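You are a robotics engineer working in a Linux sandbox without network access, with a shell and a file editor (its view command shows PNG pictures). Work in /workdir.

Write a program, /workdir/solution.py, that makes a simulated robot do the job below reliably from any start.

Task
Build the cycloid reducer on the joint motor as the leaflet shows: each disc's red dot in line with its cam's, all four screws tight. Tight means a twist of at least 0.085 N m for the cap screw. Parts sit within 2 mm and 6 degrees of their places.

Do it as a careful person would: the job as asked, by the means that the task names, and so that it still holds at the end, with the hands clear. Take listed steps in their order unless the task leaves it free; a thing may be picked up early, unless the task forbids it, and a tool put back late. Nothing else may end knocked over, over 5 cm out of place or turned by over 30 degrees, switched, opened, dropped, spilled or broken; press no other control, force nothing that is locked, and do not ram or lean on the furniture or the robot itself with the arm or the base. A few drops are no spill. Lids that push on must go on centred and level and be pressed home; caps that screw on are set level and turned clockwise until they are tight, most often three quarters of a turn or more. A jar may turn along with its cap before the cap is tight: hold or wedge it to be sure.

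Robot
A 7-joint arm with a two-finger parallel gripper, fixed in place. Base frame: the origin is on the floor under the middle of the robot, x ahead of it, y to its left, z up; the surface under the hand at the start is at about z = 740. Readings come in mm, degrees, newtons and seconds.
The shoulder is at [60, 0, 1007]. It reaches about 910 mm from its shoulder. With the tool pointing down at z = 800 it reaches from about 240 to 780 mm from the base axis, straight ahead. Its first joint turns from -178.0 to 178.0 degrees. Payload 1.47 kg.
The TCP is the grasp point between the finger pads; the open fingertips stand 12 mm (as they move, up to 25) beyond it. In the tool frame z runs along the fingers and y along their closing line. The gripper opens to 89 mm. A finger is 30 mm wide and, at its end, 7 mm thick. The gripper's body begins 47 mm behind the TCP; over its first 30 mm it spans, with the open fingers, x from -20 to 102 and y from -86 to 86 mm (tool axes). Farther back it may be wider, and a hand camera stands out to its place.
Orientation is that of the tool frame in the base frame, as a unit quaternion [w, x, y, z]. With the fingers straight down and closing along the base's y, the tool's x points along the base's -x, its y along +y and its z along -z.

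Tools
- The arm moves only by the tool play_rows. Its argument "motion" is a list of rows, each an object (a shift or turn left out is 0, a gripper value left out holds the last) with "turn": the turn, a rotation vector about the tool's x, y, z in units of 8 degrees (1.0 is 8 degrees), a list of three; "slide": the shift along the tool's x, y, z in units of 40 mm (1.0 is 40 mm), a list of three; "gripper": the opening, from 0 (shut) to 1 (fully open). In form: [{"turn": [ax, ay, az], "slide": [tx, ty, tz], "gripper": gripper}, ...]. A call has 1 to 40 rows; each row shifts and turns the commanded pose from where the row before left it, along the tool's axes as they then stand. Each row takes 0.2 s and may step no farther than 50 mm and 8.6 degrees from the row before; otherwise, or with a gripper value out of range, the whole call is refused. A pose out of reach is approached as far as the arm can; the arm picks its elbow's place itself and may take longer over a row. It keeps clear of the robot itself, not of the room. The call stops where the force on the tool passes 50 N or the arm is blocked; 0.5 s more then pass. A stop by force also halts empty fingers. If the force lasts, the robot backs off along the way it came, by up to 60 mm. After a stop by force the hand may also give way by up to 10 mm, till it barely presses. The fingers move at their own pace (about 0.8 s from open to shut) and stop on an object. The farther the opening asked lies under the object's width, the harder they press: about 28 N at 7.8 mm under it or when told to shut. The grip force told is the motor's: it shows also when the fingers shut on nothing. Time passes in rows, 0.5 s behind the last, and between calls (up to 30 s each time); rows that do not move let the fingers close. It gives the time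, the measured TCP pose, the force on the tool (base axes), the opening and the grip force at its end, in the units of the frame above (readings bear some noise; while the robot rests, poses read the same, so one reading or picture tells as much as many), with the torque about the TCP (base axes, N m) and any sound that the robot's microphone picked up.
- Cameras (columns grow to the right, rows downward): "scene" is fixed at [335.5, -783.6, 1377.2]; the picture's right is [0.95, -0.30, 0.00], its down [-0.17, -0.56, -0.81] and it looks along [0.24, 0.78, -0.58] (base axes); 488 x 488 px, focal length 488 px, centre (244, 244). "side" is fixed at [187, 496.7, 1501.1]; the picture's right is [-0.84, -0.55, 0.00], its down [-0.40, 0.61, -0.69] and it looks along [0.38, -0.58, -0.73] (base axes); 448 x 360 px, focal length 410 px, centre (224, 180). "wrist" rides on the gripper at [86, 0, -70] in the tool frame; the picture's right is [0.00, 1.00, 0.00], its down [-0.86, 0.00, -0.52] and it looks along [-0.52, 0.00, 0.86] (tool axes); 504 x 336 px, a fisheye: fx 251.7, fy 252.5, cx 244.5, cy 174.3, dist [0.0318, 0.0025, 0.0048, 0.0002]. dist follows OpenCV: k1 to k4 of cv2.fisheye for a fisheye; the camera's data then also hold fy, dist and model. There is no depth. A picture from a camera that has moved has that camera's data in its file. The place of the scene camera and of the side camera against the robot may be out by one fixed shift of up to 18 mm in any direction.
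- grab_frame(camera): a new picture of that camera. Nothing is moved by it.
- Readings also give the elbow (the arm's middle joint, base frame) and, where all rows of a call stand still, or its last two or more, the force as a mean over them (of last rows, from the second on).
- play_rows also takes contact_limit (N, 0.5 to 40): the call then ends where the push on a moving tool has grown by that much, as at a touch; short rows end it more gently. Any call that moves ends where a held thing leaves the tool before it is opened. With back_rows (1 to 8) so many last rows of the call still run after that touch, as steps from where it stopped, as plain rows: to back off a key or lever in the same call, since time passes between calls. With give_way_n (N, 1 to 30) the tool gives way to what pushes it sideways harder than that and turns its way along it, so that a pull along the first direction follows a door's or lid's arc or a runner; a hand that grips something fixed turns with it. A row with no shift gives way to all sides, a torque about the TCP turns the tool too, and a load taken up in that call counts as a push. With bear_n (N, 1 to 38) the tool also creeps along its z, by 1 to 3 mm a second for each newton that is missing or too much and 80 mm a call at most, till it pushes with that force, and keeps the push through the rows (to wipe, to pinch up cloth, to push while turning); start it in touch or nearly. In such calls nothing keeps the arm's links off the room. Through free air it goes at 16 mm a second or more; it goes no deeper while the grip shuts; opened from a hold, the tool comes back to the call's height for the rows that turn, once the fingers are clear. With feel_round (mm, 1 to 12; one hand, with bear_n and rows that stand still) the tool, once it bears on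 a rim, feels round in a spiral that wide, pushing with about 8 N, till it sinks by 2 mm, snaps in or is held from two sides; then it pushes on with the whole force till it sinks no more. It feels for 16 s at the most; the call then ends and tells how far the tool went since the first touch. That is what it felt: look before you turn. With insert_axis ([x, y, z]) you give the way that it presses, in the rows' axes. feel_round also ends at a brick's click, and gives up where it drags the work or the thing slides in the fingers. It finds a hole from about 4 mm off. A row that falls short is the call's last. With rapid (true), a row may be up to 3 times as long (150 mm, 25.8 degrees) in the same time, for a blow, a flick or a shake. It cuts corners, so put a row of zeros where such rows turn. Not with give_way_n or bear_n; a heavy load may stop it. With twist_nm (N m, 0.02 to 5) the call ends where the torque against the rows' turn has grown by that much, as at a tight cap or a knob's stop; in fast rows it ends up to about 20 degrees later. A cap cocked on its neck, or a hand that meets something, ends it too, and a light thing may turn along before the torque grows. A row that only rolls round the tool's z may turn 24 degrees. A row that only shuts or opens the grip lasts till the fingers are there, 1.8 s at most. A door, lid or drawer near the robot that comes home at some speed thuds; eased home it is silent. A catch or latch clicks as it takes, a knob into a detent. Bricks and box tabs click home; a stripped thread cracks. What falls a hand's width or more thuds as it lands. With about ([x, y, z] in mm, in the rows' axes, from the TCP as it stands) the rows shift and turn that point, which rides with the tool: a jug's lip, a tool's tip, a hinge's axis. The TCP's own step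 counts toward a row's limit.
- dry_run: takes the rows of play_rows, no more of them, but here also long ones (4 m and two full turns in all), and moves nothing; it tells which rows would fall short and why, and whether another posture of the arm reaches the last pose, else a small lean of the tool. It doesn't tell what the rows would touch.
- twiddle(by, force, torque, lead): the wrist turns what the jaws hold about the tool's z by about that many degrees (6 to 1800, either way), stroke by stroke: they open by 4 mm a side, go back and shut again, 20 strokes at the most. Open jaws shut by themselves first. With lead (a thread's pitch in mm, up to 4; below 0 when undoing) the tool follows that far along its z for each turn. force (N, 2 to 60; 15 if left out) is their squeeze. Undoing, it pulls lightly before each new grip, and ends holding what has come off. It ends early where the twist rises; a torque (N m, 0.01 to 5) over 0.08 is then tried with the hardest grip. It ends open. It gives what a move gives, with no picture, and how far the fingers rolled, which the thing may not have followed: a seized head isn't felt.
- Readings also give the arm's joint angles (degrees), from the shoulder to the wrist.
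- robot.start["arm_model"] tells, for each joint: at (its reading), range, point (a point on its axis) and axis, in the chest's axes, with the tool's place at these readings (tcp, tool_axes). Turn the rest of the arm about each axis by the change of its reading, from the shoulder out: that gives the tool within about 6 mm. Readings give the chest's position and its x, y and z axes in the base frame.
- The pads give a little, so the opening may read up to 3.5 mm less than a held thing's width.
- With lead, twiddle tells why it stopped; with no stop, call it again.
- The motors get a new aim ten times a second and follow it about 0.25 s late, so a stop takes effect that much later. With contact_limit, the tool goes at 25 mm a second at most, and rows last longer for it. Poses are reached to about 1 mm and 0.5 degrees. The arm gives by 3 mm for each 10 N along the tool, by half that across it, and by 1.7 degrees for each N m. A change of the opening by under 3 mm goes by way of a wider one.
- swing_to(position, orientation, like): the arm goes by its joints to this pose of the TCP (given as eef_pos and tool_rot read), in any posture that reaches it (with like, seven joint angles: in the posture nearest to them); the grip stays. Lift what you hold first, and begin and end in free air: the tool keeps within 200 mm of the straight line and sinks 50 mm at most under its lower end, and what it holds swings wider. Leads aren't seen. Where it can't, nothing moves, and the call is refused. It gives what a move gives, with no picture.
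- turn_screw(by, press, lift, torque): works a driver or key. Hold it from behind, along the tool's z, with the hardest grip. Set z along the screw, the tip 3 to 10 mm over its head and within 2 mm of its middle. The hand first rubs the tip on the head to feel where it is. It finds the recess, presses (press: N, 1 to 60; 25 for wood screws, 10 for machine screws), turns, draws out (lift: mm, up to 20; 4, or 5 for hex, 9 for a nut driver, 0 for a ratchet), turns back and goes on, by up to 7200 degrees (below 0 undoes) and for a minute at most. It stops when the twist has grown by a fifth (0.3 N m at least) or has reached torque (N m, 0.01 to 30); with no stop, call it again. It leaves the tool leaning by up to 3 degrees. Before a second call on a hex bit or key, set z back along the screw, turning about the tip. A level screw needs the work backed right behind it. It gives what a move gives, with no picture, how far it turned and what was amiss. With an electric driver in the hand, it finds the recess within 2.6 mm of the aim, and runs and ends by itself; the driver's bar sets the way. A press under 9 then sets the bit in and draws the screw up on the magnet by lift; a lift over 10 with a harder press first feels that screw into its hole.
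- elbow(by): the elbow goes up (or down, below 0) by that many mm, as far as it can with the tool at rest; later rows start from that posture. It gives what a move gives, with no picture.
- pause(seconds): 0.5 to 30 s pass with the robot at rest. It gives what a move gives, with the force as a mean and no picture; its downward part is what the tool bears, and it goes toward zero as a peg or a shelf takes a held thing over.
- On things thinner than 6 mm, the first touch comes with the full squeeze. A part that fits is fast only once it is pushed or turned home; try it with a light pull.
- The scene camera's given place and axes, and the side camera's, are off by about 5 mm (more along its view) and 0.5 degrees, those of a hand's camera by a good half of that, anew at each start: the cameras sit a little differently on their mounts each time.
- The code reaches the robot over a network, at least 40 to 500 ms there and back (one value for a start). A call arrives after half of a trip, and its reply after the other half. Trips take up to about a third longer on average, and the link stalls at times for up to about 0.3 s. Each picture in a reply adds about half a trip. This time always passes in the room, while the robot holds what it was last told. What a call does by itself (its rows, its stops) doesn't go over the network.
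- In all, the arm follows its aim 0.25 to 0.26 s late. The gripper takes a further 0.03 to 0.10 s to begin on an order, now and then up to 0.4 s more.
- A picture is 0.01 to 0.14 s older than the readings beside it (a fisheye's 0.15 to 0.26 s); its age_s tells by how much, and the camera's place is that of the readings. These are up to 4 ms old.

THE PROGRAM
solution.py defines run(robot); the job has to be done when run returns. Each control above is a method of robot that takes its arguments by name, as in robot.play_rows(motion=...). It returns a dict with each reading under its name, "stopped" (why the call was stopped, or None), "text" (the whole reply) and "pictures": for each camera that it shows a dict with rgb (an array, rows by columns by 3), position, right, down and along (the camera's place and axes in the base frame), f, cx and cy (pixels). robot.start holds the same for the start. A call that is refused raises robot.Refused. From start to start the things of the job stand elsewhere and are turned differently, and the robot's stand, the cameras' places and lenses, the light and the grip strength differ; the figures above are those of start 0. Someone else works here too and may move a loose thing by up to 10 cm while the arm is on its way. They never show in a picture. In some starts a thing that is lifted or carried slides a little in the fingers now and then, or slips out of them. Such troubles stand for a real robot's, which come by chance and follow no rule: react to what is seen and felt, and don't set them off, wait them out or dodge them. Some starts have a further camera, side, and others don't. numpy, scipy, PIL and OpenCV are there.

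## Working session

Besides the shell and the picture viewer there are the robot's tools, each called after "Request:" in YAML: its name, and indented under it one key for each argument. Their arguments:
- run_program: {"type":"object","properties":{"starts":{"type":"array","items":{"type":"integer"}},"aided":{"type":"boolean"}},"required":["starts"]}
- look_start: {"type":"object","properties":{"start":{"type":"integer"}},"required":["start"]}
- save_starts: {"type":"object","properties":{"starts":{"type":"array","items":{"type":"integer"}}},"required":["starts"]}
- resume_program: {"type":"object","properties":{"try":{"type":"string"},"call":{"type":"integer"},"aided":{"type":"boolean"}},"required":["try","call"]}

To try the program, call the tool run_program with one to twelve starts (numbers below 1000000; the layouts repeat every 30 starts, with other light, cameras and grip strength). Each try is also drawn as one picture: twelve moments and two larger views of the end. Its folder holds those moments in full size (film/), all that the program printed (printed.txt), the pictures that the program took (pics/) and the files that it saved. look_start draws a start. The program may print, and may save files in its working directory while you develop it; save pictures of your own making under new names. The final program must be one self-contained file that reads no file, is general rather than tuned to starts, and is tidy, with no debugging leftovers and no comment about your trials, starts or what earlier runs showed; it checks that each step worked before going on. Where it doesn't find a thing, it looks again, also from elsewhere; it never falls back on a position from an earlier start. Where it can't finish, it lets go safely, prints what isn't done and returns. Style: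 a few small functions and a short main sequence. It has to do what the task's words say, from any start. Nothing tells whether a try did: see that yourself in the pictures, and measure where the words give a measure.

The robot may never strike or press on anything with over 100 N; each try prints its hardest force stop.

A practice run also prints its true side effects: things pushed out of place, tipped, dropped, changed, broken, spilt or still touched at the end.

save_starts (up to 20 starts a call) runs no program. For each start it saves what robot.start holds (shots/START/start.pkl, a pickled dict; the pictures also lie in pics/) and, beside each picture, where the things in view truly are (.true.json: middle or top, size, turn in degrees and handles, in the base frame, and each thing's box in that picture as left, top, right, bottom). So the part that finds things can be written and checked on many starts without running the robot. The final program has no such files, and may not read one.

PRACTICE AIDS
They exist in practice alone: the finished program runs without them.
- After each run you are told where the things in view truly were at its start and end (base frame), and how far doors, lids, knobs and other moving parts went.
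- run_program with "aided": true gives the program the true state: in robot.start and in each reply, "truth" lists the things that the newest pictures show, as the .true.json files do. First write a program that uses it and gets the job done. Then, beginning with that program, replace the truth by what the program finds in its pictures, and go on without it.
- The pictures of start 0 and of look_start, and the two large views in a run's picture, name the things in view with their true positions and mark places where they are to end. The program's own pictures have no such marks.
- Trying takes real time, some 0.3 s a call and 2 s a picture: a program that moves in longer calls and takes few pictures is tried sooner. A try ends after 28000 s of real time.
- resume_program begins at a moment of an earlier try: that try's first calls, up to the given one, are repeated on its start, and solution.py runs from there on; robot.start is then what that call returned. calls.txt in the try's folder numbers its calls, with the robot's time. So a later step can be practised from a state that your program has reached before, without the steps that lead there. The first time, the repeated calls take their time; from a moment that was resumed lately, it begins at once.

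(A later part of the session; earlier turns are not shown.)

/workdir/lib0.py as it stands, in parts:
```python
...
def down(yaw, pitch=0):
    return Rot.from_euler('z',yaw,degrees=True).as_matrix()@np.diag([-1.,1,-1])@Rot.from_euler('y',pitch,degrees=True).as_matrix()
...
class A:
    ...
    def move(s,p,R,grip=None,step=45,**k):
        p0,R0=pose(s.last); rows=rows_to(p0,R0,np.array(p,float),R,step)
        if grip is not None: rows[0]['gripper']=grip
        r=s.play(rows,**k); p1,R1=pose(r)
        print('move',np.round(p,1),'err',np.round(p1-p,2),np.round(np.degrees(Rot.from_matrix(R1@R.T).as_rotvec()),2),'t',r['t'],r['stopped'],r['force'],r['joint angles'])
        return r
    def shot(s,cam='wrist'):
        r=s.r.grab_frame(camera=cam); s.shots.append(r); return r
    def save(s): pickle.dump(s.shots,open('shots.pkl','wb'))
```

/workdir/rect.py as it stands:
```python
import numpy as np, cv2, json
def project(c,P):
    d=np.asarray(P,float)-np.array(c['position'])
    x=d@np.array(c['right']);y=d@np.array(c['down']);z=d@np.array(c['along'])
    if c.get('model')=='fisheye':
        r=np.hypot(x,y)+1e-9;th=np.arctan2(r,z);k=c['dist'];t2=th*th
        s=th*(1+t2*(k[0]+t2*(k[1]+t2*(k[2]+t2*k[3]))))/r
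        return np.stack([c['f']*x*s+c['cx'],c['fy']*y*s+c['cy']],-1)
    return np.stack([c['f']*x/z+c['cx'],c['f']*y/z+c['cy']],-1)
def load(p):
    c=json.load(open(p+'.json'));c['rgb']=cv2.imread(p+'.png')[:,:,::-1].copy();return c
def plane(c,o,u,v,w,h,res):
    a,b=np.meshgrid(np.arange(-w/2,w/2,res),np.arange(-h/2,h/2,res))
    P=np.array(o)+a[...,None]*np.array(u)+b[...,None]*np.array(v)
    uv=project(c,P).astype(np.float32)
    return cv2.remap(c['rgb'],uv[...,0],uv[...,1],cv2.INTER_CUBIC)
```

```bash
cd /workdir; cut -c1-170 runs/004_start16/printed.txt | grep -v '^t:' | grep -v '^stopped' | head -95; python3 - <<'E'
from rect import *
import pickle
S=pickle.load(open('runs/004_start16/shots.pkl','rb'))
k=0;rows=[]
for s in (222,137,55):
    row=[]
    for y in ((210,112,10,-88) if s!=137 else (-88,10,112,210)):
        c=S[k]['pictures']['wrist'];k+=1
        row.append(plane(c,[700+.56*s,y,747+.83*s],[0,-1,0],[-.56,0,-.83],110,100,.23))
    rows.append(np.hstack(row if s!=137 else row[::-1]))
cv2.imwrite('v/a.png',np.vstack(rows)[:,:,::-1])
E
```

```text
move [ 500  100 1000] err [-0.6  1.3 -0.1] [-0.36  0.2  -0.24] t 1.9 None [0.2, -0.1, 1.1] [-87.5, -55.0, 71.3, 112.1, 50.6, 91.6, 144.0]
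move [814.  210.  983.7] err [-7.79 -3.2   2.42] [0.29 0.51 0.3 ] t 5.7 None [-0.2, -0.4, -0.4] [-136.6, -77.4, 79.3, 46.1, 90.3, 81.9, 175.8]
move [814.  112.  983.7] err [-0.99  1.5  -0.98] [ 0.31 -0.18  0.19] t 8.9 None [-0.1, 0.4, -0.9] [-137.5, -76.8, 81.2, 57.3, 90.8, 80.2, 163.5]
move [814.   10.  983.7] err [2.31 1.2  1.42] [-0.05  0.04  0.22] t 12.4 None [1.1, -0.3, -0.3] [-144.7, -74.8, 83.6, 59.2, 90.8, 80.6, 154.2]
move [814.  -88.  983.7] err [-0.49 -1.2   0.52] [-0.31 -0.07 -0.19] t 16.1 None [0.1, -0.6, -0.9] [-153.8, -74.4, 84.4, 58.4, 93.1, 81.7, 146.5]
move [766.4 -88.  913.1] err [ 0.51  0.5  -0.23] [ 0.14  0.04 -0.09] t 19.2 None [-0.4, -0.2, -0.1] [-140.3, -79.1, 85.8, 82.1, 97.1, 77.5, 135.7]
move [766.4  10.  913.1] err [ 0.91 -1.8  -1.43] [ 0.14  0.18 -0.09] t 22.7 None [0.6, -0.7, -0.4] [-130.4, -80.7, 84.4, 83.9, 95.9, 76.2, 143.9]
move [766.4 112.  913.1] err [-2.39  0.1   0.87] [-0.27 -0.29  0.17] t 26.2 None [-0.1, 0.4, 0.0] [-122.0, -82.5, 83.0, 82.0, 94.0, 74.9, 154.1]
move [766.4 210.  913.1] err [ 0.01  0.6  -1.23] [0.09 0.18 0.14] t 29.4 None [0.2, -0.7, 0.3] [-119.6, -83.0, 83.5, 72.4, 90.9, 74.1, 166.7]
move [720.5 210.  845.1] err [ 1.93 -0.4   1.13] [-0.09 -0.07 -0.14] t 32.7 None [-0.2, -1.0, 0.3] [-108.5, -88.5, 86.7, 88.6, 96.1, 69.3, 161.8]
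move [720.5 112.  845.1] err [-0.37  0.8  -1.37] [-0.11  0.04 -0.02] t 35.9 None [-0.5, -0.2, 0.3] [-112.4, -87.5, 87.4, 96.5, 99.7, 70.5, 149.0]
move [720.5  10.  845.1] err [-1.37 -0.1   0.73] [0.11 0.04 0.02] t 39.3 None [-0.1, -0.1, -0.4] [-120.6, -85.1, 88.2, 99.7, 101.7, 72.2, 137.1]
move [720.5 -88.  845.1] err [0.43 0.4  1.53] [0.   0.04 0.  ] t 43.2 None [0.9, 0.8, 0.3] [-131.7, -84.1, 88.5, 97.6, 103.4, 74.6, 128.0]
move [560   0 960] err [-1.7  0.6 -1.9] [-0.21 -0.53  0.02] t 46.7 None [-0.3, 1.2, 0.1] [-114.0, -74.8, 71.2, 105.9, 70.0, 102.7, 105.2]
move [560 340 900] err [1.  1.3 1.9] [0.34 0.23 0.  ] t 51.4 None [0.3, 0.7, -0.1] [-96.9, -71.1, 88.8, 82.7, 71.6, 93.7, -0.2]
move [560 340 800] err [ 2.7 -1.  -0.8] [ 0.11  0.11 -0.11] t 52.7 None [0.5, 1.2, -0.2] [-95.9, -78.7, 95.4, 87.6, 78.6, 85.3, -2.5]
zero 53.7 [562.5, 339.1, 799.2] [-179.9    0.2    0.2] [-0.4, -0.2, 0.2] 88.5 0.2 None
zero 54.8 [562.6, 339.1, 799.2] [-179.9    0.2    0.2] [0.4, -0.2, -1.0] 88.5 0.0 None
zero 55.7 [562.5, 339.1, 799.2] [-179.9    0.2    0.2] [0.5, 0.7, -0.6] 88.5 0.0 None
+.3y 57.5 [561.1, 337.7, 799.2] [-179.9    0.2    0.2] [0.3, 0.6, 0.1] 88.5 0.1 None
+.3y 58.4 [561.2, 337.6, 799.2] [-179.9    0.2    0.2] [-0.3, 0.0, 0.4] 88.5 0.0 None
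+.3y 59.4 [561.7, 336.9, 799.0] [-179.9    0.2    0.2] [-0.1, 0.4, -0.5] 88.5 0.1 None
+.3y 60.4 [561.2, 336.5, 799.3] [-179.9    0.2    0.2] [0.3, -0.8, 0.2] 88.5 0.0 None
+.3y 61.3 [561.3, 336.4, 799.3] [-179.9    0.2    0.2] [0.6, -1.3, -0.5] 88.5 0.0 None
+.3y 62.3 [561.3, 336.4, 799.3] [-179.9    0.2    0.2] [0.0, 0.2, -0.2] 88.5 0.0 None
+.3y 63.2 [560.3, 335.5, 799.3] [-179.9    0.2    0.2] [-0.4, 0.0, 0.1] 88.5 0.0 None
+.3y 64.2 [560.4, 335.6, 799.3] [-179.9    0.2    0.2] [0.0, -0.5, 1.0] 88.5 0.1 None
-.3y 65.2 [560.4, 335.5, 799.3] [-179.9    0.2    0.2] [-0.4, -0.1, 1.1] 88.5 0.1 None
-.3y 66.1 [560.4, 335.5, 799.3] [-179.9    0.2    0.2] [-0.1, 0.5, 0.1] 88.5 0.1 None
-.3y 67.1 [560.4, 335.6, 799.3] [-179.9    0.2    0.2] [1.3, 0.4, -0.3] 88.5 0.1 None
-.3y 68.1 [560.4, 335.5, 799.3] [-179.9    0.2    0.2] [0.5, 0.1, -0.1] 88.5 0.0 None
-.3y 69.1 [559.6, 336.7, 799.2] [-179.9    0.2    0.2] [0.3, -0.3, 0.6] 88.5 0.0 None
-.3y 70.0 [559.6, 336.6, 799.2] [-179.9    0.2    0.2] [-0.2, -0.4, 0.1] 88.5 0.1 None
-.3y 71.0 [560.4, 337.1, 799.3] [-179.9    0.2    0.2] [-0.6, -0.6, 0.3] 88.5 0.0 None
-.3y 72.0 [560.4, 337.0, 799.3] [-179.9    0.2    0.2] [0.1, 0.4, -0.3] 88.5 0.1 None
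+1x 73.0 [561.2, 337.7, 799.3] [-179.9    0.2    0.2] [-0.6, -0.1, -0.4] 88.5 0.0 None
+1x 74.0 [561.8, 336.9, 799.1] [-179.9    0.2    0.2] [0.0, 0.2, -0.6] 88.5 0.1 None
+1x 74.9 [563.3, 337.0, 799.3] [-179.9    0.2    0.2] [0.4, -0.1, 0.6] 88.5 0.0 None
+1x 75.9 [563.9, 337.6, 799.1] [-179.9    0.2    0.2] [0.5, 0.2, -0.1] 88.5 0.1 None
-1x 76.9 [563.1, 336.9, 798.9] [-179.9    0.2    0.2] [-0.1, 0.3, -0.3] 88.5 0.1 None
-1x 77.8 [562.3, 338.1, 798.9] [-179.9    0.2    0.2] [-0.1, 0.3, 0.3] 88.5 0.1 None
-1x 78.8 [561.7, 337.1, 799.1] [-179.9    0.2    0.2] [0.0, -0.3, 0.0] 88.5 0.0 None
-1x 79.8 [559.8, 337.5, 799.0] [-179.9    0.2    0.2] [0.2, 0.3, 0.6] 88.5 0.1 None
+40y 80.7 [558.3, 298.6, 798.8] [-179.7   -0.     0.2] [-1.2, -0.3, 0.6] 88.5 0.0 None
pause 82.0 [558.5, 298.3, 798.6] [-179.9    0.2    0.2] [-0.3, 0.0, -0.1] 88.5 0.1 None
pause 83.3 [558.5, 298.3, 798.6] [-179.9    0.2    0.2] [0.3, 0.9, -0.1] 88.5 0.1 None
pause 84.5 [558.5, 298.3, 798.6] [-179.9    0.2    0.2] [0.3, -0.8, -0.1] 88.5 0.1 None
-40y 85.8 [559.8, 339.5, 799.2] [179.9  -0.2  -0.2] [1.0, 0.3, 0.9] 88.5 0.1 None
zero 86.8 [559.9, 339.2, 799.3] [179.9  -0.4  -0.2] [-0.6, 0.6, 0.6] 88.5 0.2 None
zero 87.8 [559.9, 339.2, 799.3] [179.9  -0.4  -0.2] [-0.4, 0.3, -0.3] 88.5 0.1 None
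zero 88.8 [559.9, 339.2, 799.3] [179.9  -0.4  -0.2] [0.9, 0.8, 0.2] 88.5 0.0 None
g 89.7 [559.9, 339.2, 799.3] [179.9  -0.4  -0.2] [0.5, 0.2, 0.6] 88.5 0.0 None
move [560 340 772] err [ 0.4 -1.3 -0.9] [-0.11  0.11  0.34] t 90.9 None [0.7, -0.9, 0.2] [-95.5, -80.7, 97.4, 88.6, 80.4, 83.0, -3.2]
touch 1 94.4 [560.3, 337.8, 752.5] [180.    0.5  -0.2] [-0.5, 0.4, 0.9] 88.5 0.0 stopped in row 12: the force on the tool changed by as much as was asked; the commanded p
zero 95.6 [560.3, 337.9, 752.5] [179.9   0.5  -0.2] [0.3, -0.2, 0.6] 88.5 0.1 None
move [560 340 772] err [-0.4  0.7 -0.5] [ 0.11 -0.23 -0.23] t 96.5 None [0.1, -0.2, -0.1] [-95.3, -80.4, 97.7, 88.8, 80.2, 82.5, -2.6]
g 97.7 [559.6, 340.5, 771.9] [-179.9    0.4   -0.5] [-0.6, -0.1, 0.6] 76.0 0.0 None
move [560 340 772] err [ 0.5 -0.2 -0.2] [-0.34  0.11 -0.23] t 98.6 None [0.2, -0.7, -0.7] [-95.7, -80.4, 97.7, 88.2, 79.8, 82.9, -2.4]
touch 0.85 101.8 [560.6, 340.0, 757.1] [179.8  -0.4  -0.2] [-0.5, -0.2, 0.5] 76.0 0.4 stopped in row 10: the force on the tool changed by as much as was asked; the comman
zero 103.0 [560.6, 340.0, 757.1] [179.8  -0.2  -0.2] [-0.2, 0.3, 0.7] 76.0 0.2 None
move [560 340 772] err [-0.1  0.1 -0.8] [ 0.46 -0.11  0.23] t 103.9 None [-0.3, 0.2, 0.1] [-95.4, -80.0, 98.1, 88.9, 80.1, 82.2, -3.2]
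g 105.3 [560.2, 339.7, 771.3] [-179.7   -0.4   -0.2] [0.7, -0.9, 1.1] 62.2 0.0 None
move [560 340 772] err [0.  0.  0.1] [-0.11  0.34  0.23] t 106.5 None [-0.5, 0.5, -0.7] [-95.7, -80.0, 98.0, 88.3, 79.6, 82.7, -2.8]
touch 0.7 109.2 [560.1, 340.0, 760.7] [180.    0.4  -0.5] [-0.9, -0.4, 1.2] 62.2 0.1 stopped in row 8: the force on the tool changed by as much as was asked; the commande
zero 110.4 [560.2, 340.1, 760.7] [179.9   0.4  -0.5] [0.4, -0.3, 0.4] 62.2 0.0 None
move [560 340 772] err [-1.   0.7  0.7] [ 0.    0.   -0.23] t 111.6 None [0.8, 0.2, 0.1] [-95.3, -79.8, 98.1, 88.7, 79.6, 82.3, -2.4]
g 112.7 [559.0, 340.6, 772.8] [180.   -0.4   0. ] [-0.3, -0.6, -0.4] 48.7 0.0 None
move [560 340 772] err [ 0.1 -0.5 -0.6] [ 0.    0.   -0.23] t 113.7 None [-0.2, 0.5, -0.9] [-95.6, -79.9, 98.2, 88.6, 79.6, 82.2, -2.5]
touch 0.55 116.1 [560.2, 339.9, 762.9] [180.   -0.4   0. ] [-0.5, 0.1, -0.3] 48.7 0.3 stopped in row 6: the force on the tool changed by as much as was asked; the command
zero 117.3 [560.3, 339.9, 762.9] [180.   -0.4   0. ] [-1.1, -0.6, 0.3] 48.7 0.3 None
move [560 340 772] err [-0.6  0.9  0.4] [0.   0.   0.11] t 118.2 None [0.2, -0.2, -0.7] [-95.4, -79.7, 98.3, 88.6, 79.4, 82.0, -2.7]
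g 119.4 [559.7, 340.6, 772.6] [180.    0.2   0.2] [-0.2, -0.5, 0.1] 36.2 0.0 None
move [560 340 772] err [-0.3 -1.2 -0.7] [0. 0. 0.] t 120.3 None [-1.4, 0.4, -0.1] [-95.4, -79.7, 98.4, 88.9, 79.5, 81.9, -2.9]
touch 0.4 122.6 [560.3, 338.6, 764.6] [180.    0.2   0. ] [-0.6, -0.1, -0.3] 36.2 0.3 stopped in row 6: the force on the tool changed by as much as was asked; the command
zero 123.8 [560.3, 338.6, 764.6] [180.    0.2   0.2] [0.5, 0.1, 0.2] 36.2 0.0 None
move [560 340 772] err [-0.4  0.3  0.4] [-0.   -0.11  0.11] t 124.7 None [0.0, -0.6, -0.6] [-95.4, -79.5, 98.5, 88.8, 79.2, 81.8, -2.7]
g 126.3 [559.5, 340.2, 772.2] [180.    0.2   0.2] [0.3, -0.2, -0.7] 21.9 0.1 None
move [560 340 772] err [-0.5  0.2  0.2] [-0.   -0.11  0.11] t 127.3 None [0.1, 0.5, 0.0] [-95.4, -79.5, 98.5, 88.8, 79.3, 81.9, -2.7]
touch 0.25 129.6 [560.4, 341.0, 765.2] [180.    0.2   0. ] [-0.1, -0.2, -0.1] 21.9 0.2 stopped in row 6: the force on the tool changed by as much as was asked; the comman
zero 130.8 [560.4, 341.0, 765.2] [180.    0.2   0.2] [-0.7, 0.6, -0.6] 21.9 0.1 None
move [560 340 772] err [-0.1 -0.9 -1. ] [ 0.    0.   -0.46] t 131.7 None [-0.1, 0.4, 0.3] [-95.6, -79.5, 98.7, 88.8, 79.2, 81.8, -2.3]
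g 132.9 [560.2, 339.0, 771.5] [180.   -0.7   0. ] [-0.8, -0.1, -0.6] 11.0 0.1 None
move [560 340 772] err [0.4 0.5 0.9] [0.   0.   0.11] t 133.9 None [-0.7, 0.1, -0.1] [-95.7, -79.4, 98.6, 88.5, 79.0, 81.9, -2.6]
touch 0.12 136.1 [559.2, 340.6, 765.1] [180.    0.2   0. ] [-0.5, -0.1, -0.2] 11.0 0.1 stopped in row 6: the force on the tool changed by as much as was asked; the comman
zero 137.3 [559.2, 340.6, 765.1] [180.    0.2   0. ] [0.2, -0.3, 0.4] 11.0 0.0 None
move [560 340 772] err [ 1.  -0.4  0.3] [0.   0.   0.11] t 138.2 None [-0.5, -0.5, 0.2] [-95.8, -79.2, 98.8, 88.4, 78.9, 81.7, -2.7]
g 139.4 [561.1, 339.4, 771.4] [180.    0.2   0. ] [0.7, 1.0, -0.6] 0.0 18.5 None
move [560 340 772] err [0.2 0.5 0.7] [0.   0.   0.11] t 140.4 None [-0.1, -0.7, 0.7] [-95.7, -79.2, 98.8, 88.5, 78.9, 81.7, -2.6]
touch 0 142.7 [559.2, 340.6, 764.4] [180.    0.2   0. ] [-0.6, 0.3, 1.2] 0.0 18.5 stopped in row 6: the force on the tool changed by as much as was asked; the commanded p
zero 143.8 [559.2, 340.7, 764.4] [180.    0.2   0. ] [-0.4, -1.4, -0.2] 0.0 18.3 None
move [560 340 772] err [ 0.3 -1.   0.3] [0.   0.   0.11] t 144.8 None [0.0, -0.1, -0.7] [-95.7, -79.0, 98.9, 88.7, 78.8, 81.5, -2.8]
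eef_pos: [559.2, 340.6, 764.4]
tool_rot: [0.0, 1.0, 0.001, 0.0]
force: [-0.6, 0.3, 1.2]
moment: [0.02, -0.01, -0.03]
```

View /workdir/v/a.png

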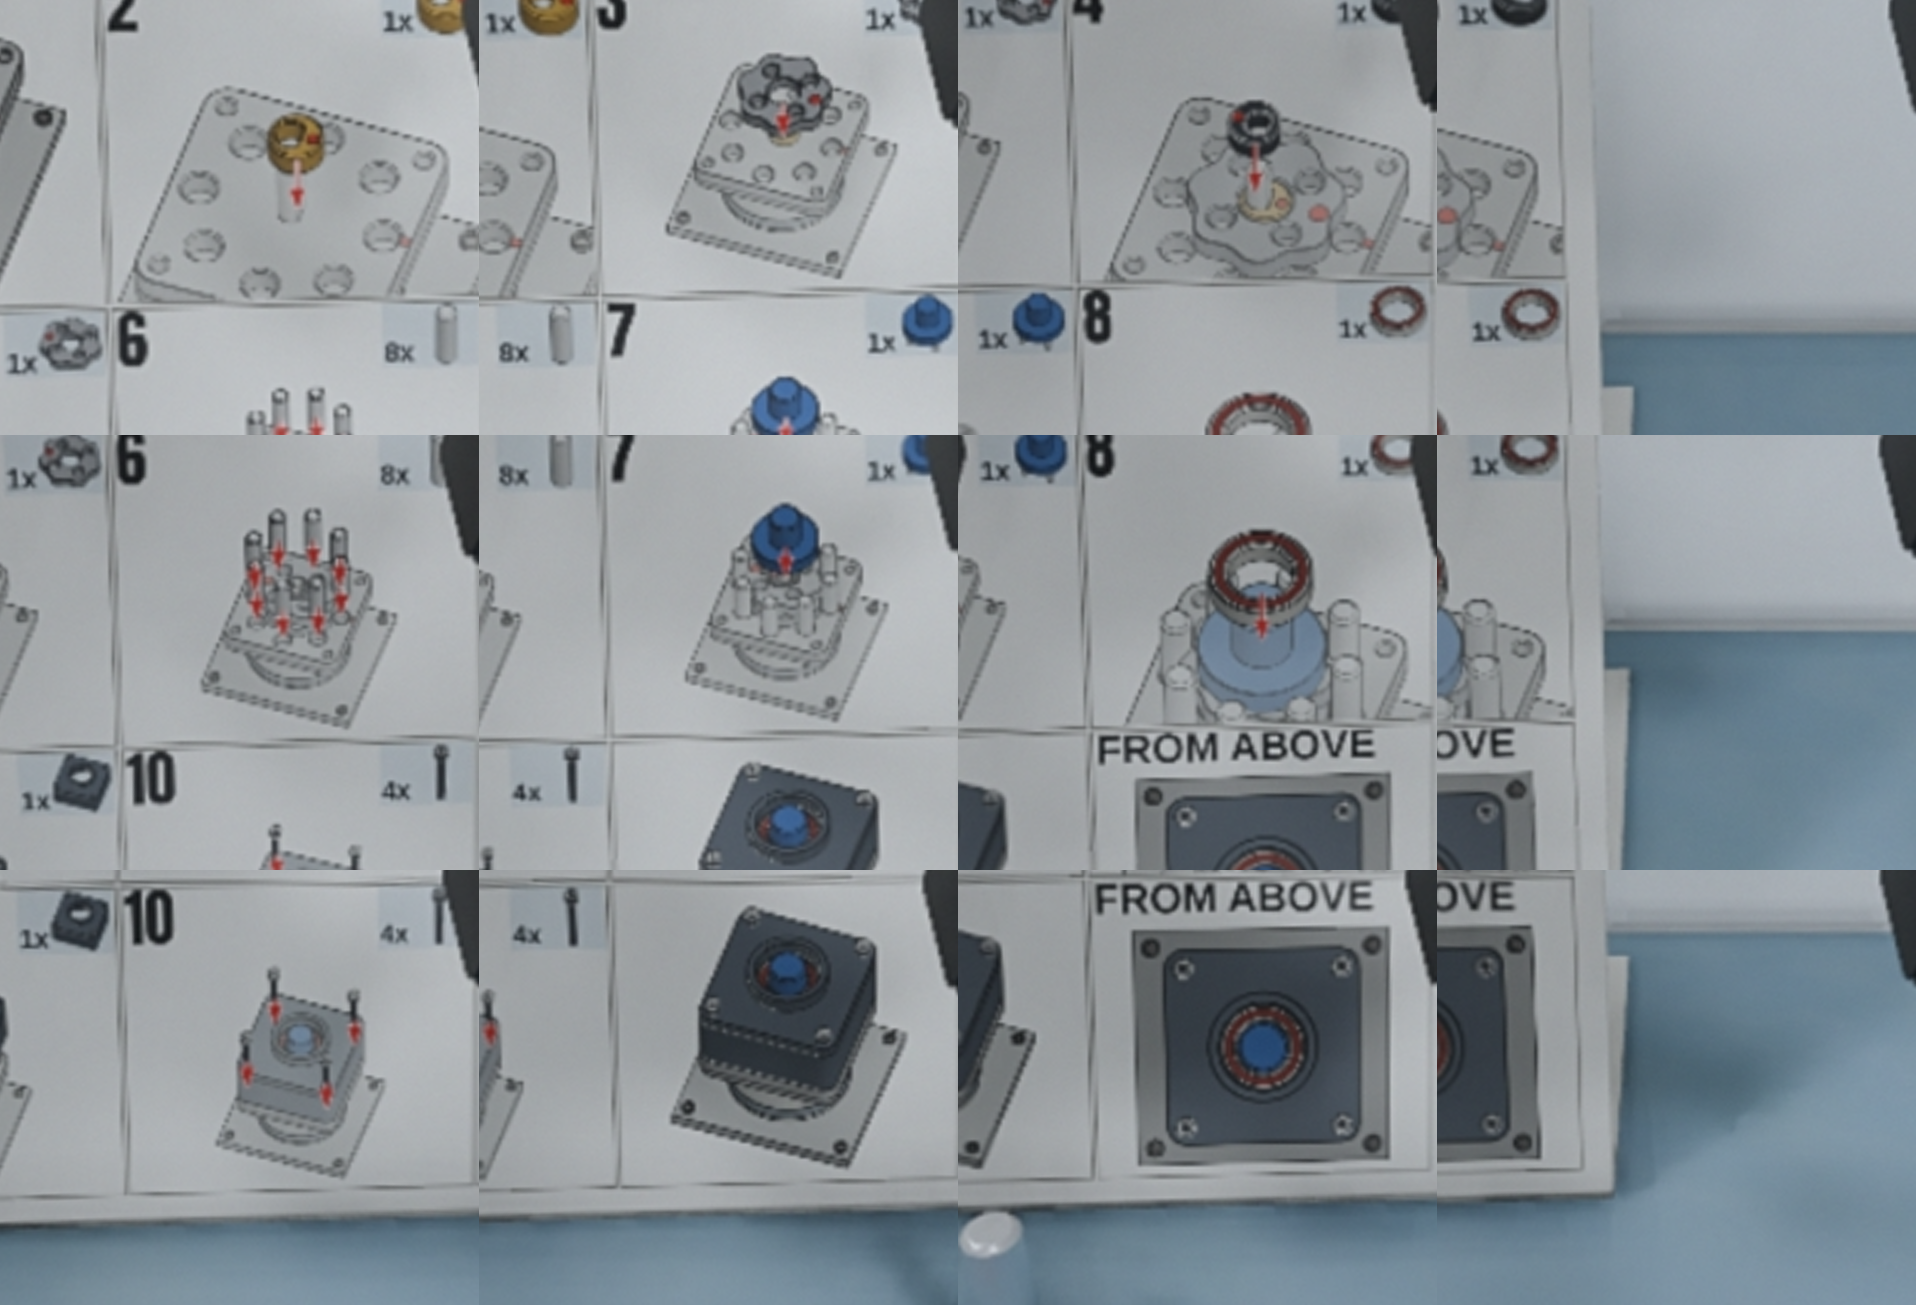

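```bash
cd /workdir; cat lib0.py > solution.py; cat >> solution.py <<'E'
def run(robot):
    a=A(robot)
    def at(p,R,low=None):
        a.move(p,R,step=30); robot.pause(seconds=0.5); a.shot()
    def over(c,yaw,d,pitch=0):
        R=down(yaw,pitch); along=R@[-.52,0,.86]
        return np.array(c)-d*along-R@[86,0,-70],R
    a.move([500,-70,950],down(90))
    for yaw in (90,135,180,225,270,315):
        at([607,-70,845],down(yaw))
    at([607,-70,900],down(180))
    at(*over([607,-70,797],180,155,31))
    at(*over([607,-70,797],180,155,-25))
    a.move([607,-70,900],down(180))
    for p in ([681,86,775],[743,-131,765],[739,-217,765],[673,-148,770]):
        y=120
        a.move([p[0],p[1],880],down(y)); at(p,down(y)); 
        if p[1]<-100 and p[0]>700: pass
        a.move([p[0],p[1],880],down(y))
    a.move([524,-180,880],down(180)); at([524,-180,815],down(180));a.move([524,-180,880],down(180))
    a.move([500,-180,880],down(180,-35)); at([470,-180,830],down(180,-35))
    a.move([524,-180,900],down(180))
    a.move([524,-387,900],down(180)); at([524,-387,825],down(180)); a.move([524,-387,900],down(180))
    a.move([600,-387,930],down(180)); at([620,-387,900],down(180)); at([620,-340,900],down(90))
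    a.move([700,-300,900],down(90)); at([700,-300,825],down(90));a.move([700,-300,900],down(90))
    a.save()
E
```

```text
(no output)
```

Request:
run_program:
  starts: [0]

```text
start 0: the program ran to its end; ended at 88 s after 76 calls; force stops 0; side effects: none; picture: runs/005_start0/film.png
truly, at the start (base frame, mm): brass cam middle [739.0, -217.0, 745.0], turned 78.0 degrees; cycloid disc middle [438.0, 200.0, 745.0], turned 35.0 degrees; black cam middle [743.0, -131.0, 745.0], turned 166.0 degrees; cycloid disc middle [681.0, 86.0, 745.0], turned 107.0 degrees; steel roller middle [795.0, 105.0, 762.0], turned 17.0 degrees; steel roller middle [724.0, -2.0, 762.0], turned 153.0 degrees; steel roller middle [425.0, -71.0, 762.0], turned -124.0 degrees; steel roller middle [487.0, -92.0, 762.0], turned 12.0 degrees; steel roller middle [484.0, -15.0, 762.0], turned 51.0 degrees; steel roller middle [454.0, -20.0, 762.0], turned 82.0 degrees; steel roller middle [737.0, -82.0, 762.0], turned -130.0 degrees; steel roller middle [766.0, 80.0, 762.0], turned -178.0 degrees; output flange middle [524.0, -180.0, 767.0], turned -176.0 degrees; ball bearing middle [673.0, -148.0, 745.0], turned -3.0 degrees; reducer cover middle [729.0, -311.0, 767.0], turned -161.0 degrees; cap screw middle [544.0, -367.0, 772.0], turned -90.0 degrees
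truly, at the end (base frame, mm): brass cam middle [739.0, -217.0, 745.0], turned 78.0 degrees; cycloid disc middle [438.0, 200.0, 745.0], turned 35.0 degrees; black cam middle [743.0, -131.0, 745.0], turned 166.0 degrees; cycloid disc middle [681.0, 86.0, 745.0], turned 107.0 degrees; steel roller middle [795.0, 105.0, 762.0], turned 17.0 degrees; steel roller middle [724.0, -2.0, 762.0], turned 153.0 degrees; steel roller middle [425.0, -71.0, 762.0], turned -124.0 degrees; steel roller middle [487.0, -92.0, 762.0], turned 12.0 degrees; steel roller middle [484.0, -15.0, 762.0], turned 51.0 degrees; steel roller middle [454.0, -20.0, 762.0], turned 82.0 degrees; steel roller middle [737.0, -82.0, 762.0], turned -130.0 degrees; steel roller middle [766.0, 80.0, 762.0], turned -178.0 degrees; output flange middle [524.0, -180.0, 767.0], turned -176.0 degrees; ball bearing middle [673.0, -148.0, 745.0], turned -3.0 degrees; reducer cover middle [729.0, -311.0, 767.0], turned -161.0 degrees; cap screw middle [544.0, -367.0, 772.0], turned -90.0 degrees
1, -0.3, -0.4] [-19.6, 66.4, 7.5, 28.2, -6.9, 85.3, 44.0]
move [ 673 -148  880] err [1.2 0.  1.2] [-0.06 -0.1  -0.  ] t 53.8 None [0.0, 0.9, 0.9] [-20.1, 36.4, 9.1, 80.7, -6.2, 63.4, 50.0]
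move [ 673 -148  770] err [-0.6  0.2 -0.3] [0.02 0.26 0.1 ] t 55.1 None [-0.4, 0.5, 0.1] [-19.3, 44.9, 7.4, 85.5, -6.9, 50.2, 50.3]
move [ 673 -148  880] err [-0.4 -1.5  0.1] [0.06 0.1  0.1 ] t 57.7 None [0.6, 0.6, 0.7] [-19.3, 36.3, 7.6, 80.8, -5.1, 63.4, 49.1]
move [ 524 -180  880] err [-1.4  2.3  0.2] [ 0.23 -0.23 -0.11] t 60.6 None [0.3, 0.7, 0.0] [-35.7, 11.0, 15.2, 118.9, -3.4, 50.4, -18.4]
move [ 524 -180  815] err [ 0.2 -1.1  1. ] [-0.23  0.23  0.23] t 61.8 None [-0.8, -0.4, 1.0] [-37.2, 18.5, 16.5, 121.0, -8.2, 41.6, -15.6]
move [ 524 -180  880] err [-0.6  0.2 -1.7] [-0.23 -0.11 -0.34] t 63.9 None [-0.2, 0.0, -0.9] [-37.7, 11.5, 17.3, 118.8, -4.7, 50.1, -17.5]
move [ 500 -180  880] err [ 0.1 -0.6  0.9] [-0.03 -0.2  -0.11] t 65.6 None [0.0, 0.0, -0.8] [-27.6, 34.7, 13.9, 84.3, -15.6, 96.3, -10.4]
move [ 470 -180  830] err [-0.2  1.7 -0.8] [0.06 0.17 0.58] t 66.7 None [0.1, -0.3, -0.5] [-28.9, 33.0, 13.4, 96.1, -16.3, 86.5, -9.9]
move [ 524 -180  900] err [ 3.1  0.5 -2.2] [ 0.34 -0.   -0.46] t 69.5 None [0.6, 1.2, -0.3] [-36.8, 10.6, 16.4, 116.3, -3.4, 53.7, -18.2]
move [ 524 -387  900] err [-2.3 -2.2  6.1] [-0.11  0.    0.34] t 71.1 None [0.6, 0.4, 0.4] [-49.0, 29.3, 11.2, 88.0, -6.2, 63.4, -36.8]
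move [ 524 -387  825] err [ 0.2 -1.7 -1.7] [-0.23  0.11 -0.11] t 72.4 None [-0.2, -0.4, -0.6] [-47.9, 35.2, 9.8, 92.7, -7.4, 52.6, -35.2]
move [ 524 -387  900] err [1.2 2.2 1.4] [ 0.34 -0.   -0.11] t 74.5 None [0.5, 0.1, -1.6] [-47.9, 29.5, 10.4, 88.2, -5.5, 62.9, -36.2]
move [ 600 -387  930] err [ 1.1 -1.3 -1.4] [-0.11  0.   -0.23] t 76.2 None [-0.7, -0.4, -0.1] [-41.4, 43.4, 9.9, 61.3, -7.1, 75.7, -32.2]
move [ 620 -387  900] err [-0.1  1.6  0.2] [-0.23  0.    0.34] t 77.4 None [0.3, -0.5, 0.1] [-39.7, 48.2, 9.7, 57.7, -7.6, 74.5, -31.5]
move [ 620 -340  900] err [-1.   0.1 -1.2] [ 0.08 -0.24 -0.16] t 81.5 None [-0.1, 0.1, 0.4] [-28.9, 40.5, -3.9, 70.5, 2.9, 68.9, 57.2]
move [ 700 -300  900] err [-1.7  1.5  2. ] [0.16 0.32 0.16] t 84.0 None [-0.3, -0.3, 0.2] [-24.1, 61.6, -3.1, 33.1, 2.8, 85.7, 64.1]
move [ 700 -300  825] err [ 2.  -1.  -1.8] [ 0.16 -0.    0.  ] t 85.3 None [0.8, 0.3, -1.6] [-23.8, 62.1, -3.3, 45.1, 3.3, 72.9, 63.7]
move [ 700 -300  900] err [-1.7 -2.  -2.6] [ 0.24 -0.08  0.  ] t 87.5 None [-0.8, -0.1, -1.1] [-24.2, 60.6, -3.6, 35.7, 3.3, 83.7, 63.6]
```

```bash
cd /workdir; python3 - <<'E'
from rect import *
import pickle
S=[s['pictures']['wrist'] for s in pickle.load(open('runs/005_start0/shots.pkl','rb'))]
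print(len(S))
# top view: right = +x, up = +y
top=lambda c,o,w,res: plane(c,o,[1,0,0],[0,-1,0],w,w,res)
ims=[top(S[i],[607,-70,797],110,.22) for i in (0,1,2,3,4,5,7,8)]
cv2.imwrite('v/a.png',np.vstack([np.hstack(ims[:4]),np.hstack(ims[4:])])[:,:,::-1])
ims=[top(S[9],[681,86,750],80,.16),top(S[10],[743,-131,750],40,.08),top(S[11],[739,-217,750],40,.08),top(S[12],[673,-148,750],60,.12),
 top(S[13],[524,-180,795],80,.16),cv2.resize(S[14]['rgb'][60:260,150:350],(500,500),interpolation=cv2.INTER_CUBIC),top(S[15],[524,-387,800],100,.2),top(S[18],[729,-311,784],130,.26)]
cv2.imwrite('v/b.png',np.vstack([np.hstack(ims[:4]),np.hstack(ims[4:])])[:,:,::-1])
E
```

```text
19
```

View /workdir/v/a.png

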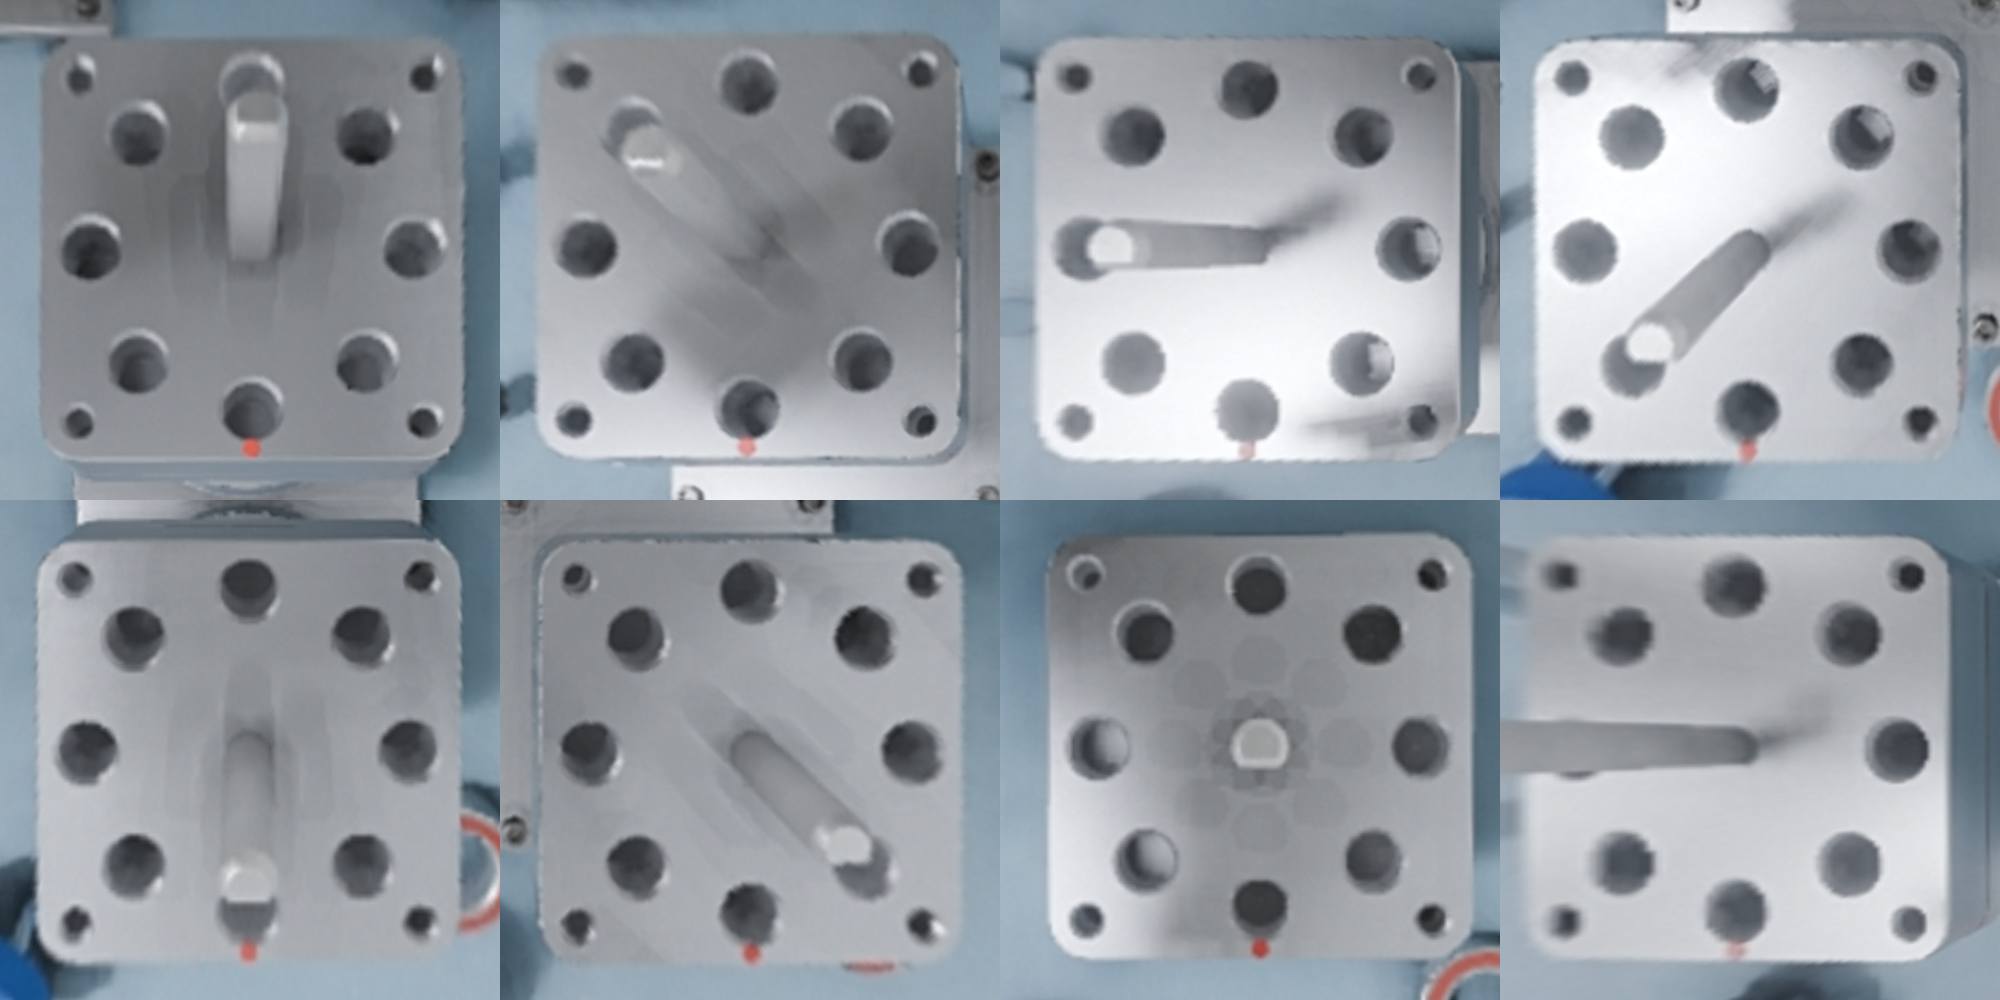

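View /workdir/v/b.png

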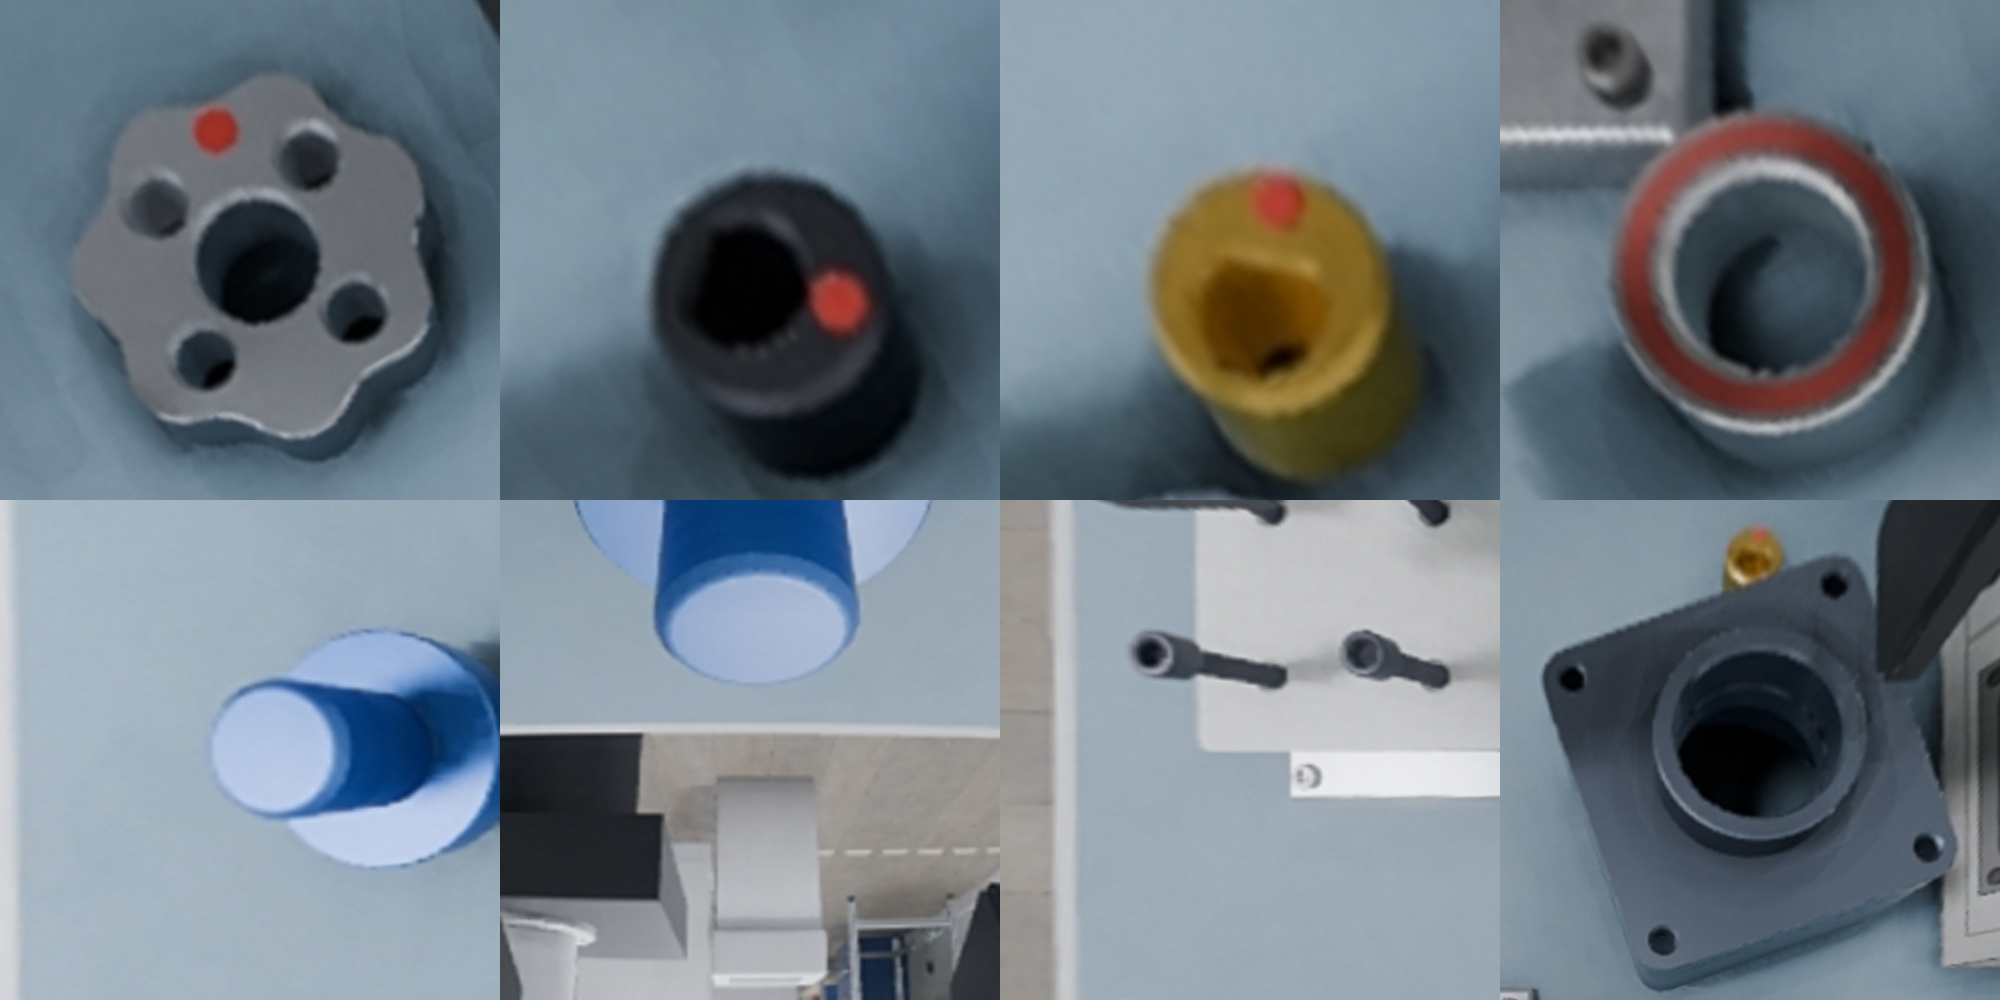

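```bash
cd /workdir; cat > lib1.py <<'E'
import numpy as np, cv2, pickle, time
from scipy.spatial.transform import Rotation as Rot
SHOULDER=np.array([60.,0,1007])
def pose(r):
    q=r['tool_rot']; return np.array(r['eef_pos'],float), Rot.from_quat([q[1],q[2],q[3],q[0]]).as_matrix()
def down(h,t=0):
    return Rot.from_euler('z',h,degrees=True).as_matrix()@np.diag([1.,-1,-1])@Rot.from_euler('y',t,degrees=True).as_matrix()
def polar(az,r,z): return np.array([60+r*np.cos(np.radians(az)),r*np.sin(np.radians(az)),z])
def azim(p): return np.degrees(np.arctan2(p[1],p[0]-60))
def wrap(a): return (a+180)%360-180
def angles(p,R):
    h=np.degrees(np.arctan2(R[0,1],-R[1,1])); L=down(h).T@R
    return wrap(h-azim(p)), np.degrees(np.arctan2(L[0,2],L[2,2]))
class A:
    def __init__(s,robot): s.r=robot; s.last=robot.start; s.shots=[]
    def play(s,rows,**k):
        for i in range(0,len(rows),40):
            s.last=s.r.play_rows(motion=rows[i:i+40],**k)
        return s.last
    def move(s,p,h,t=0,grip=None,step=45,say=True,still=0,**k):
        p=np.array(p,float);p0,R0=pose(s.last); rel0,t0=angles(p0,R0); rel=wrap(h-azim(p))
        h0=azim(p0)+rel0; h1=azim(p)+rel
        n=int(max(1,np.ceil(np.linalg.norm(p-p0)/step),np.ceil(np.hypot(h1-h0,t-t0)/7.8)))
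        rows=[];R=R0
        for i in range(1,n+1):
            R1=down(h0+(h1-h0)*i/n,t0+(t-t0)*i/n)
            rows.append(dict(slide=list(R.T@(p-p0)/n/40),turn=list(Rot.from_matrix(R.T@R1).as_rotvec(degrees=True)/8))); R=R1
        if grip is not None: rows[0]['gripper']=grip/89
        r=s.play(rows+[{}]*still,**k); p1,R1=pose(r)
        if say: print('move',np.round(p,1),round(h),t,'err',np.round(p1-p,2),np.round(np.degrees(Rot.from_matrix(R1@R.T).as_rotvec()),2),'t',r['t'],r['stopped'],r['force'],r['joint angles'])
        return r
    def swing(s,p,h,t=0):
        q=Rot.from_matrix(down(h,t)).as_quat()
        s.last=s.r.swing_to(position=list(map(float,p)),orientation=[q[3],q[0],q[1],q[2]],like=[azim(p),0,0,100,0,70,-wrap(h-azim(p))])
        print('swing',s.last['t'],s.last['eef_pos'],s.last['joint angles'],s.last['stopped'])
    def shot(s,cam='wrist',tag=None):
        r=s.r.grab_frame(camera=cam); c=r['pictures'][cam]; c['tcp'],c['R']=pose(s.last); c['tag']=tag; c['truth']=r.get('truth'); c['width']=s.last['grip_width']; s.shots.append(c); return c
    def save(s): pickle.dump(s.shots,open('shots.pkl','wb'))
E
cat lib1.py > solution.py; cat >> solution.py <<'E'
def run(robot):
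    a=A(robot)
    T=robot.start['truth']
    scr=[t for t in T if t['name']=='cap screw'][0]['centre']
    mid=0 if scr[1]<0 else 45
    if scr[1]==-167: mid=20
    az0=azim(robot.start['eef_pos'])
    a.swing(polar(az0,400,1060),az0,20)
    for az in np.linspace(mid-45,mid+45,4):
        a.move(polar(az,400,960),az,20,still=1); a.shot()
    for az in np.linspace(mid+40,mid-40,6):
        a.move(polar(az,640,960),az,20,still=1); a.shot()
    a.save()
E
```

```text
(no output)
```

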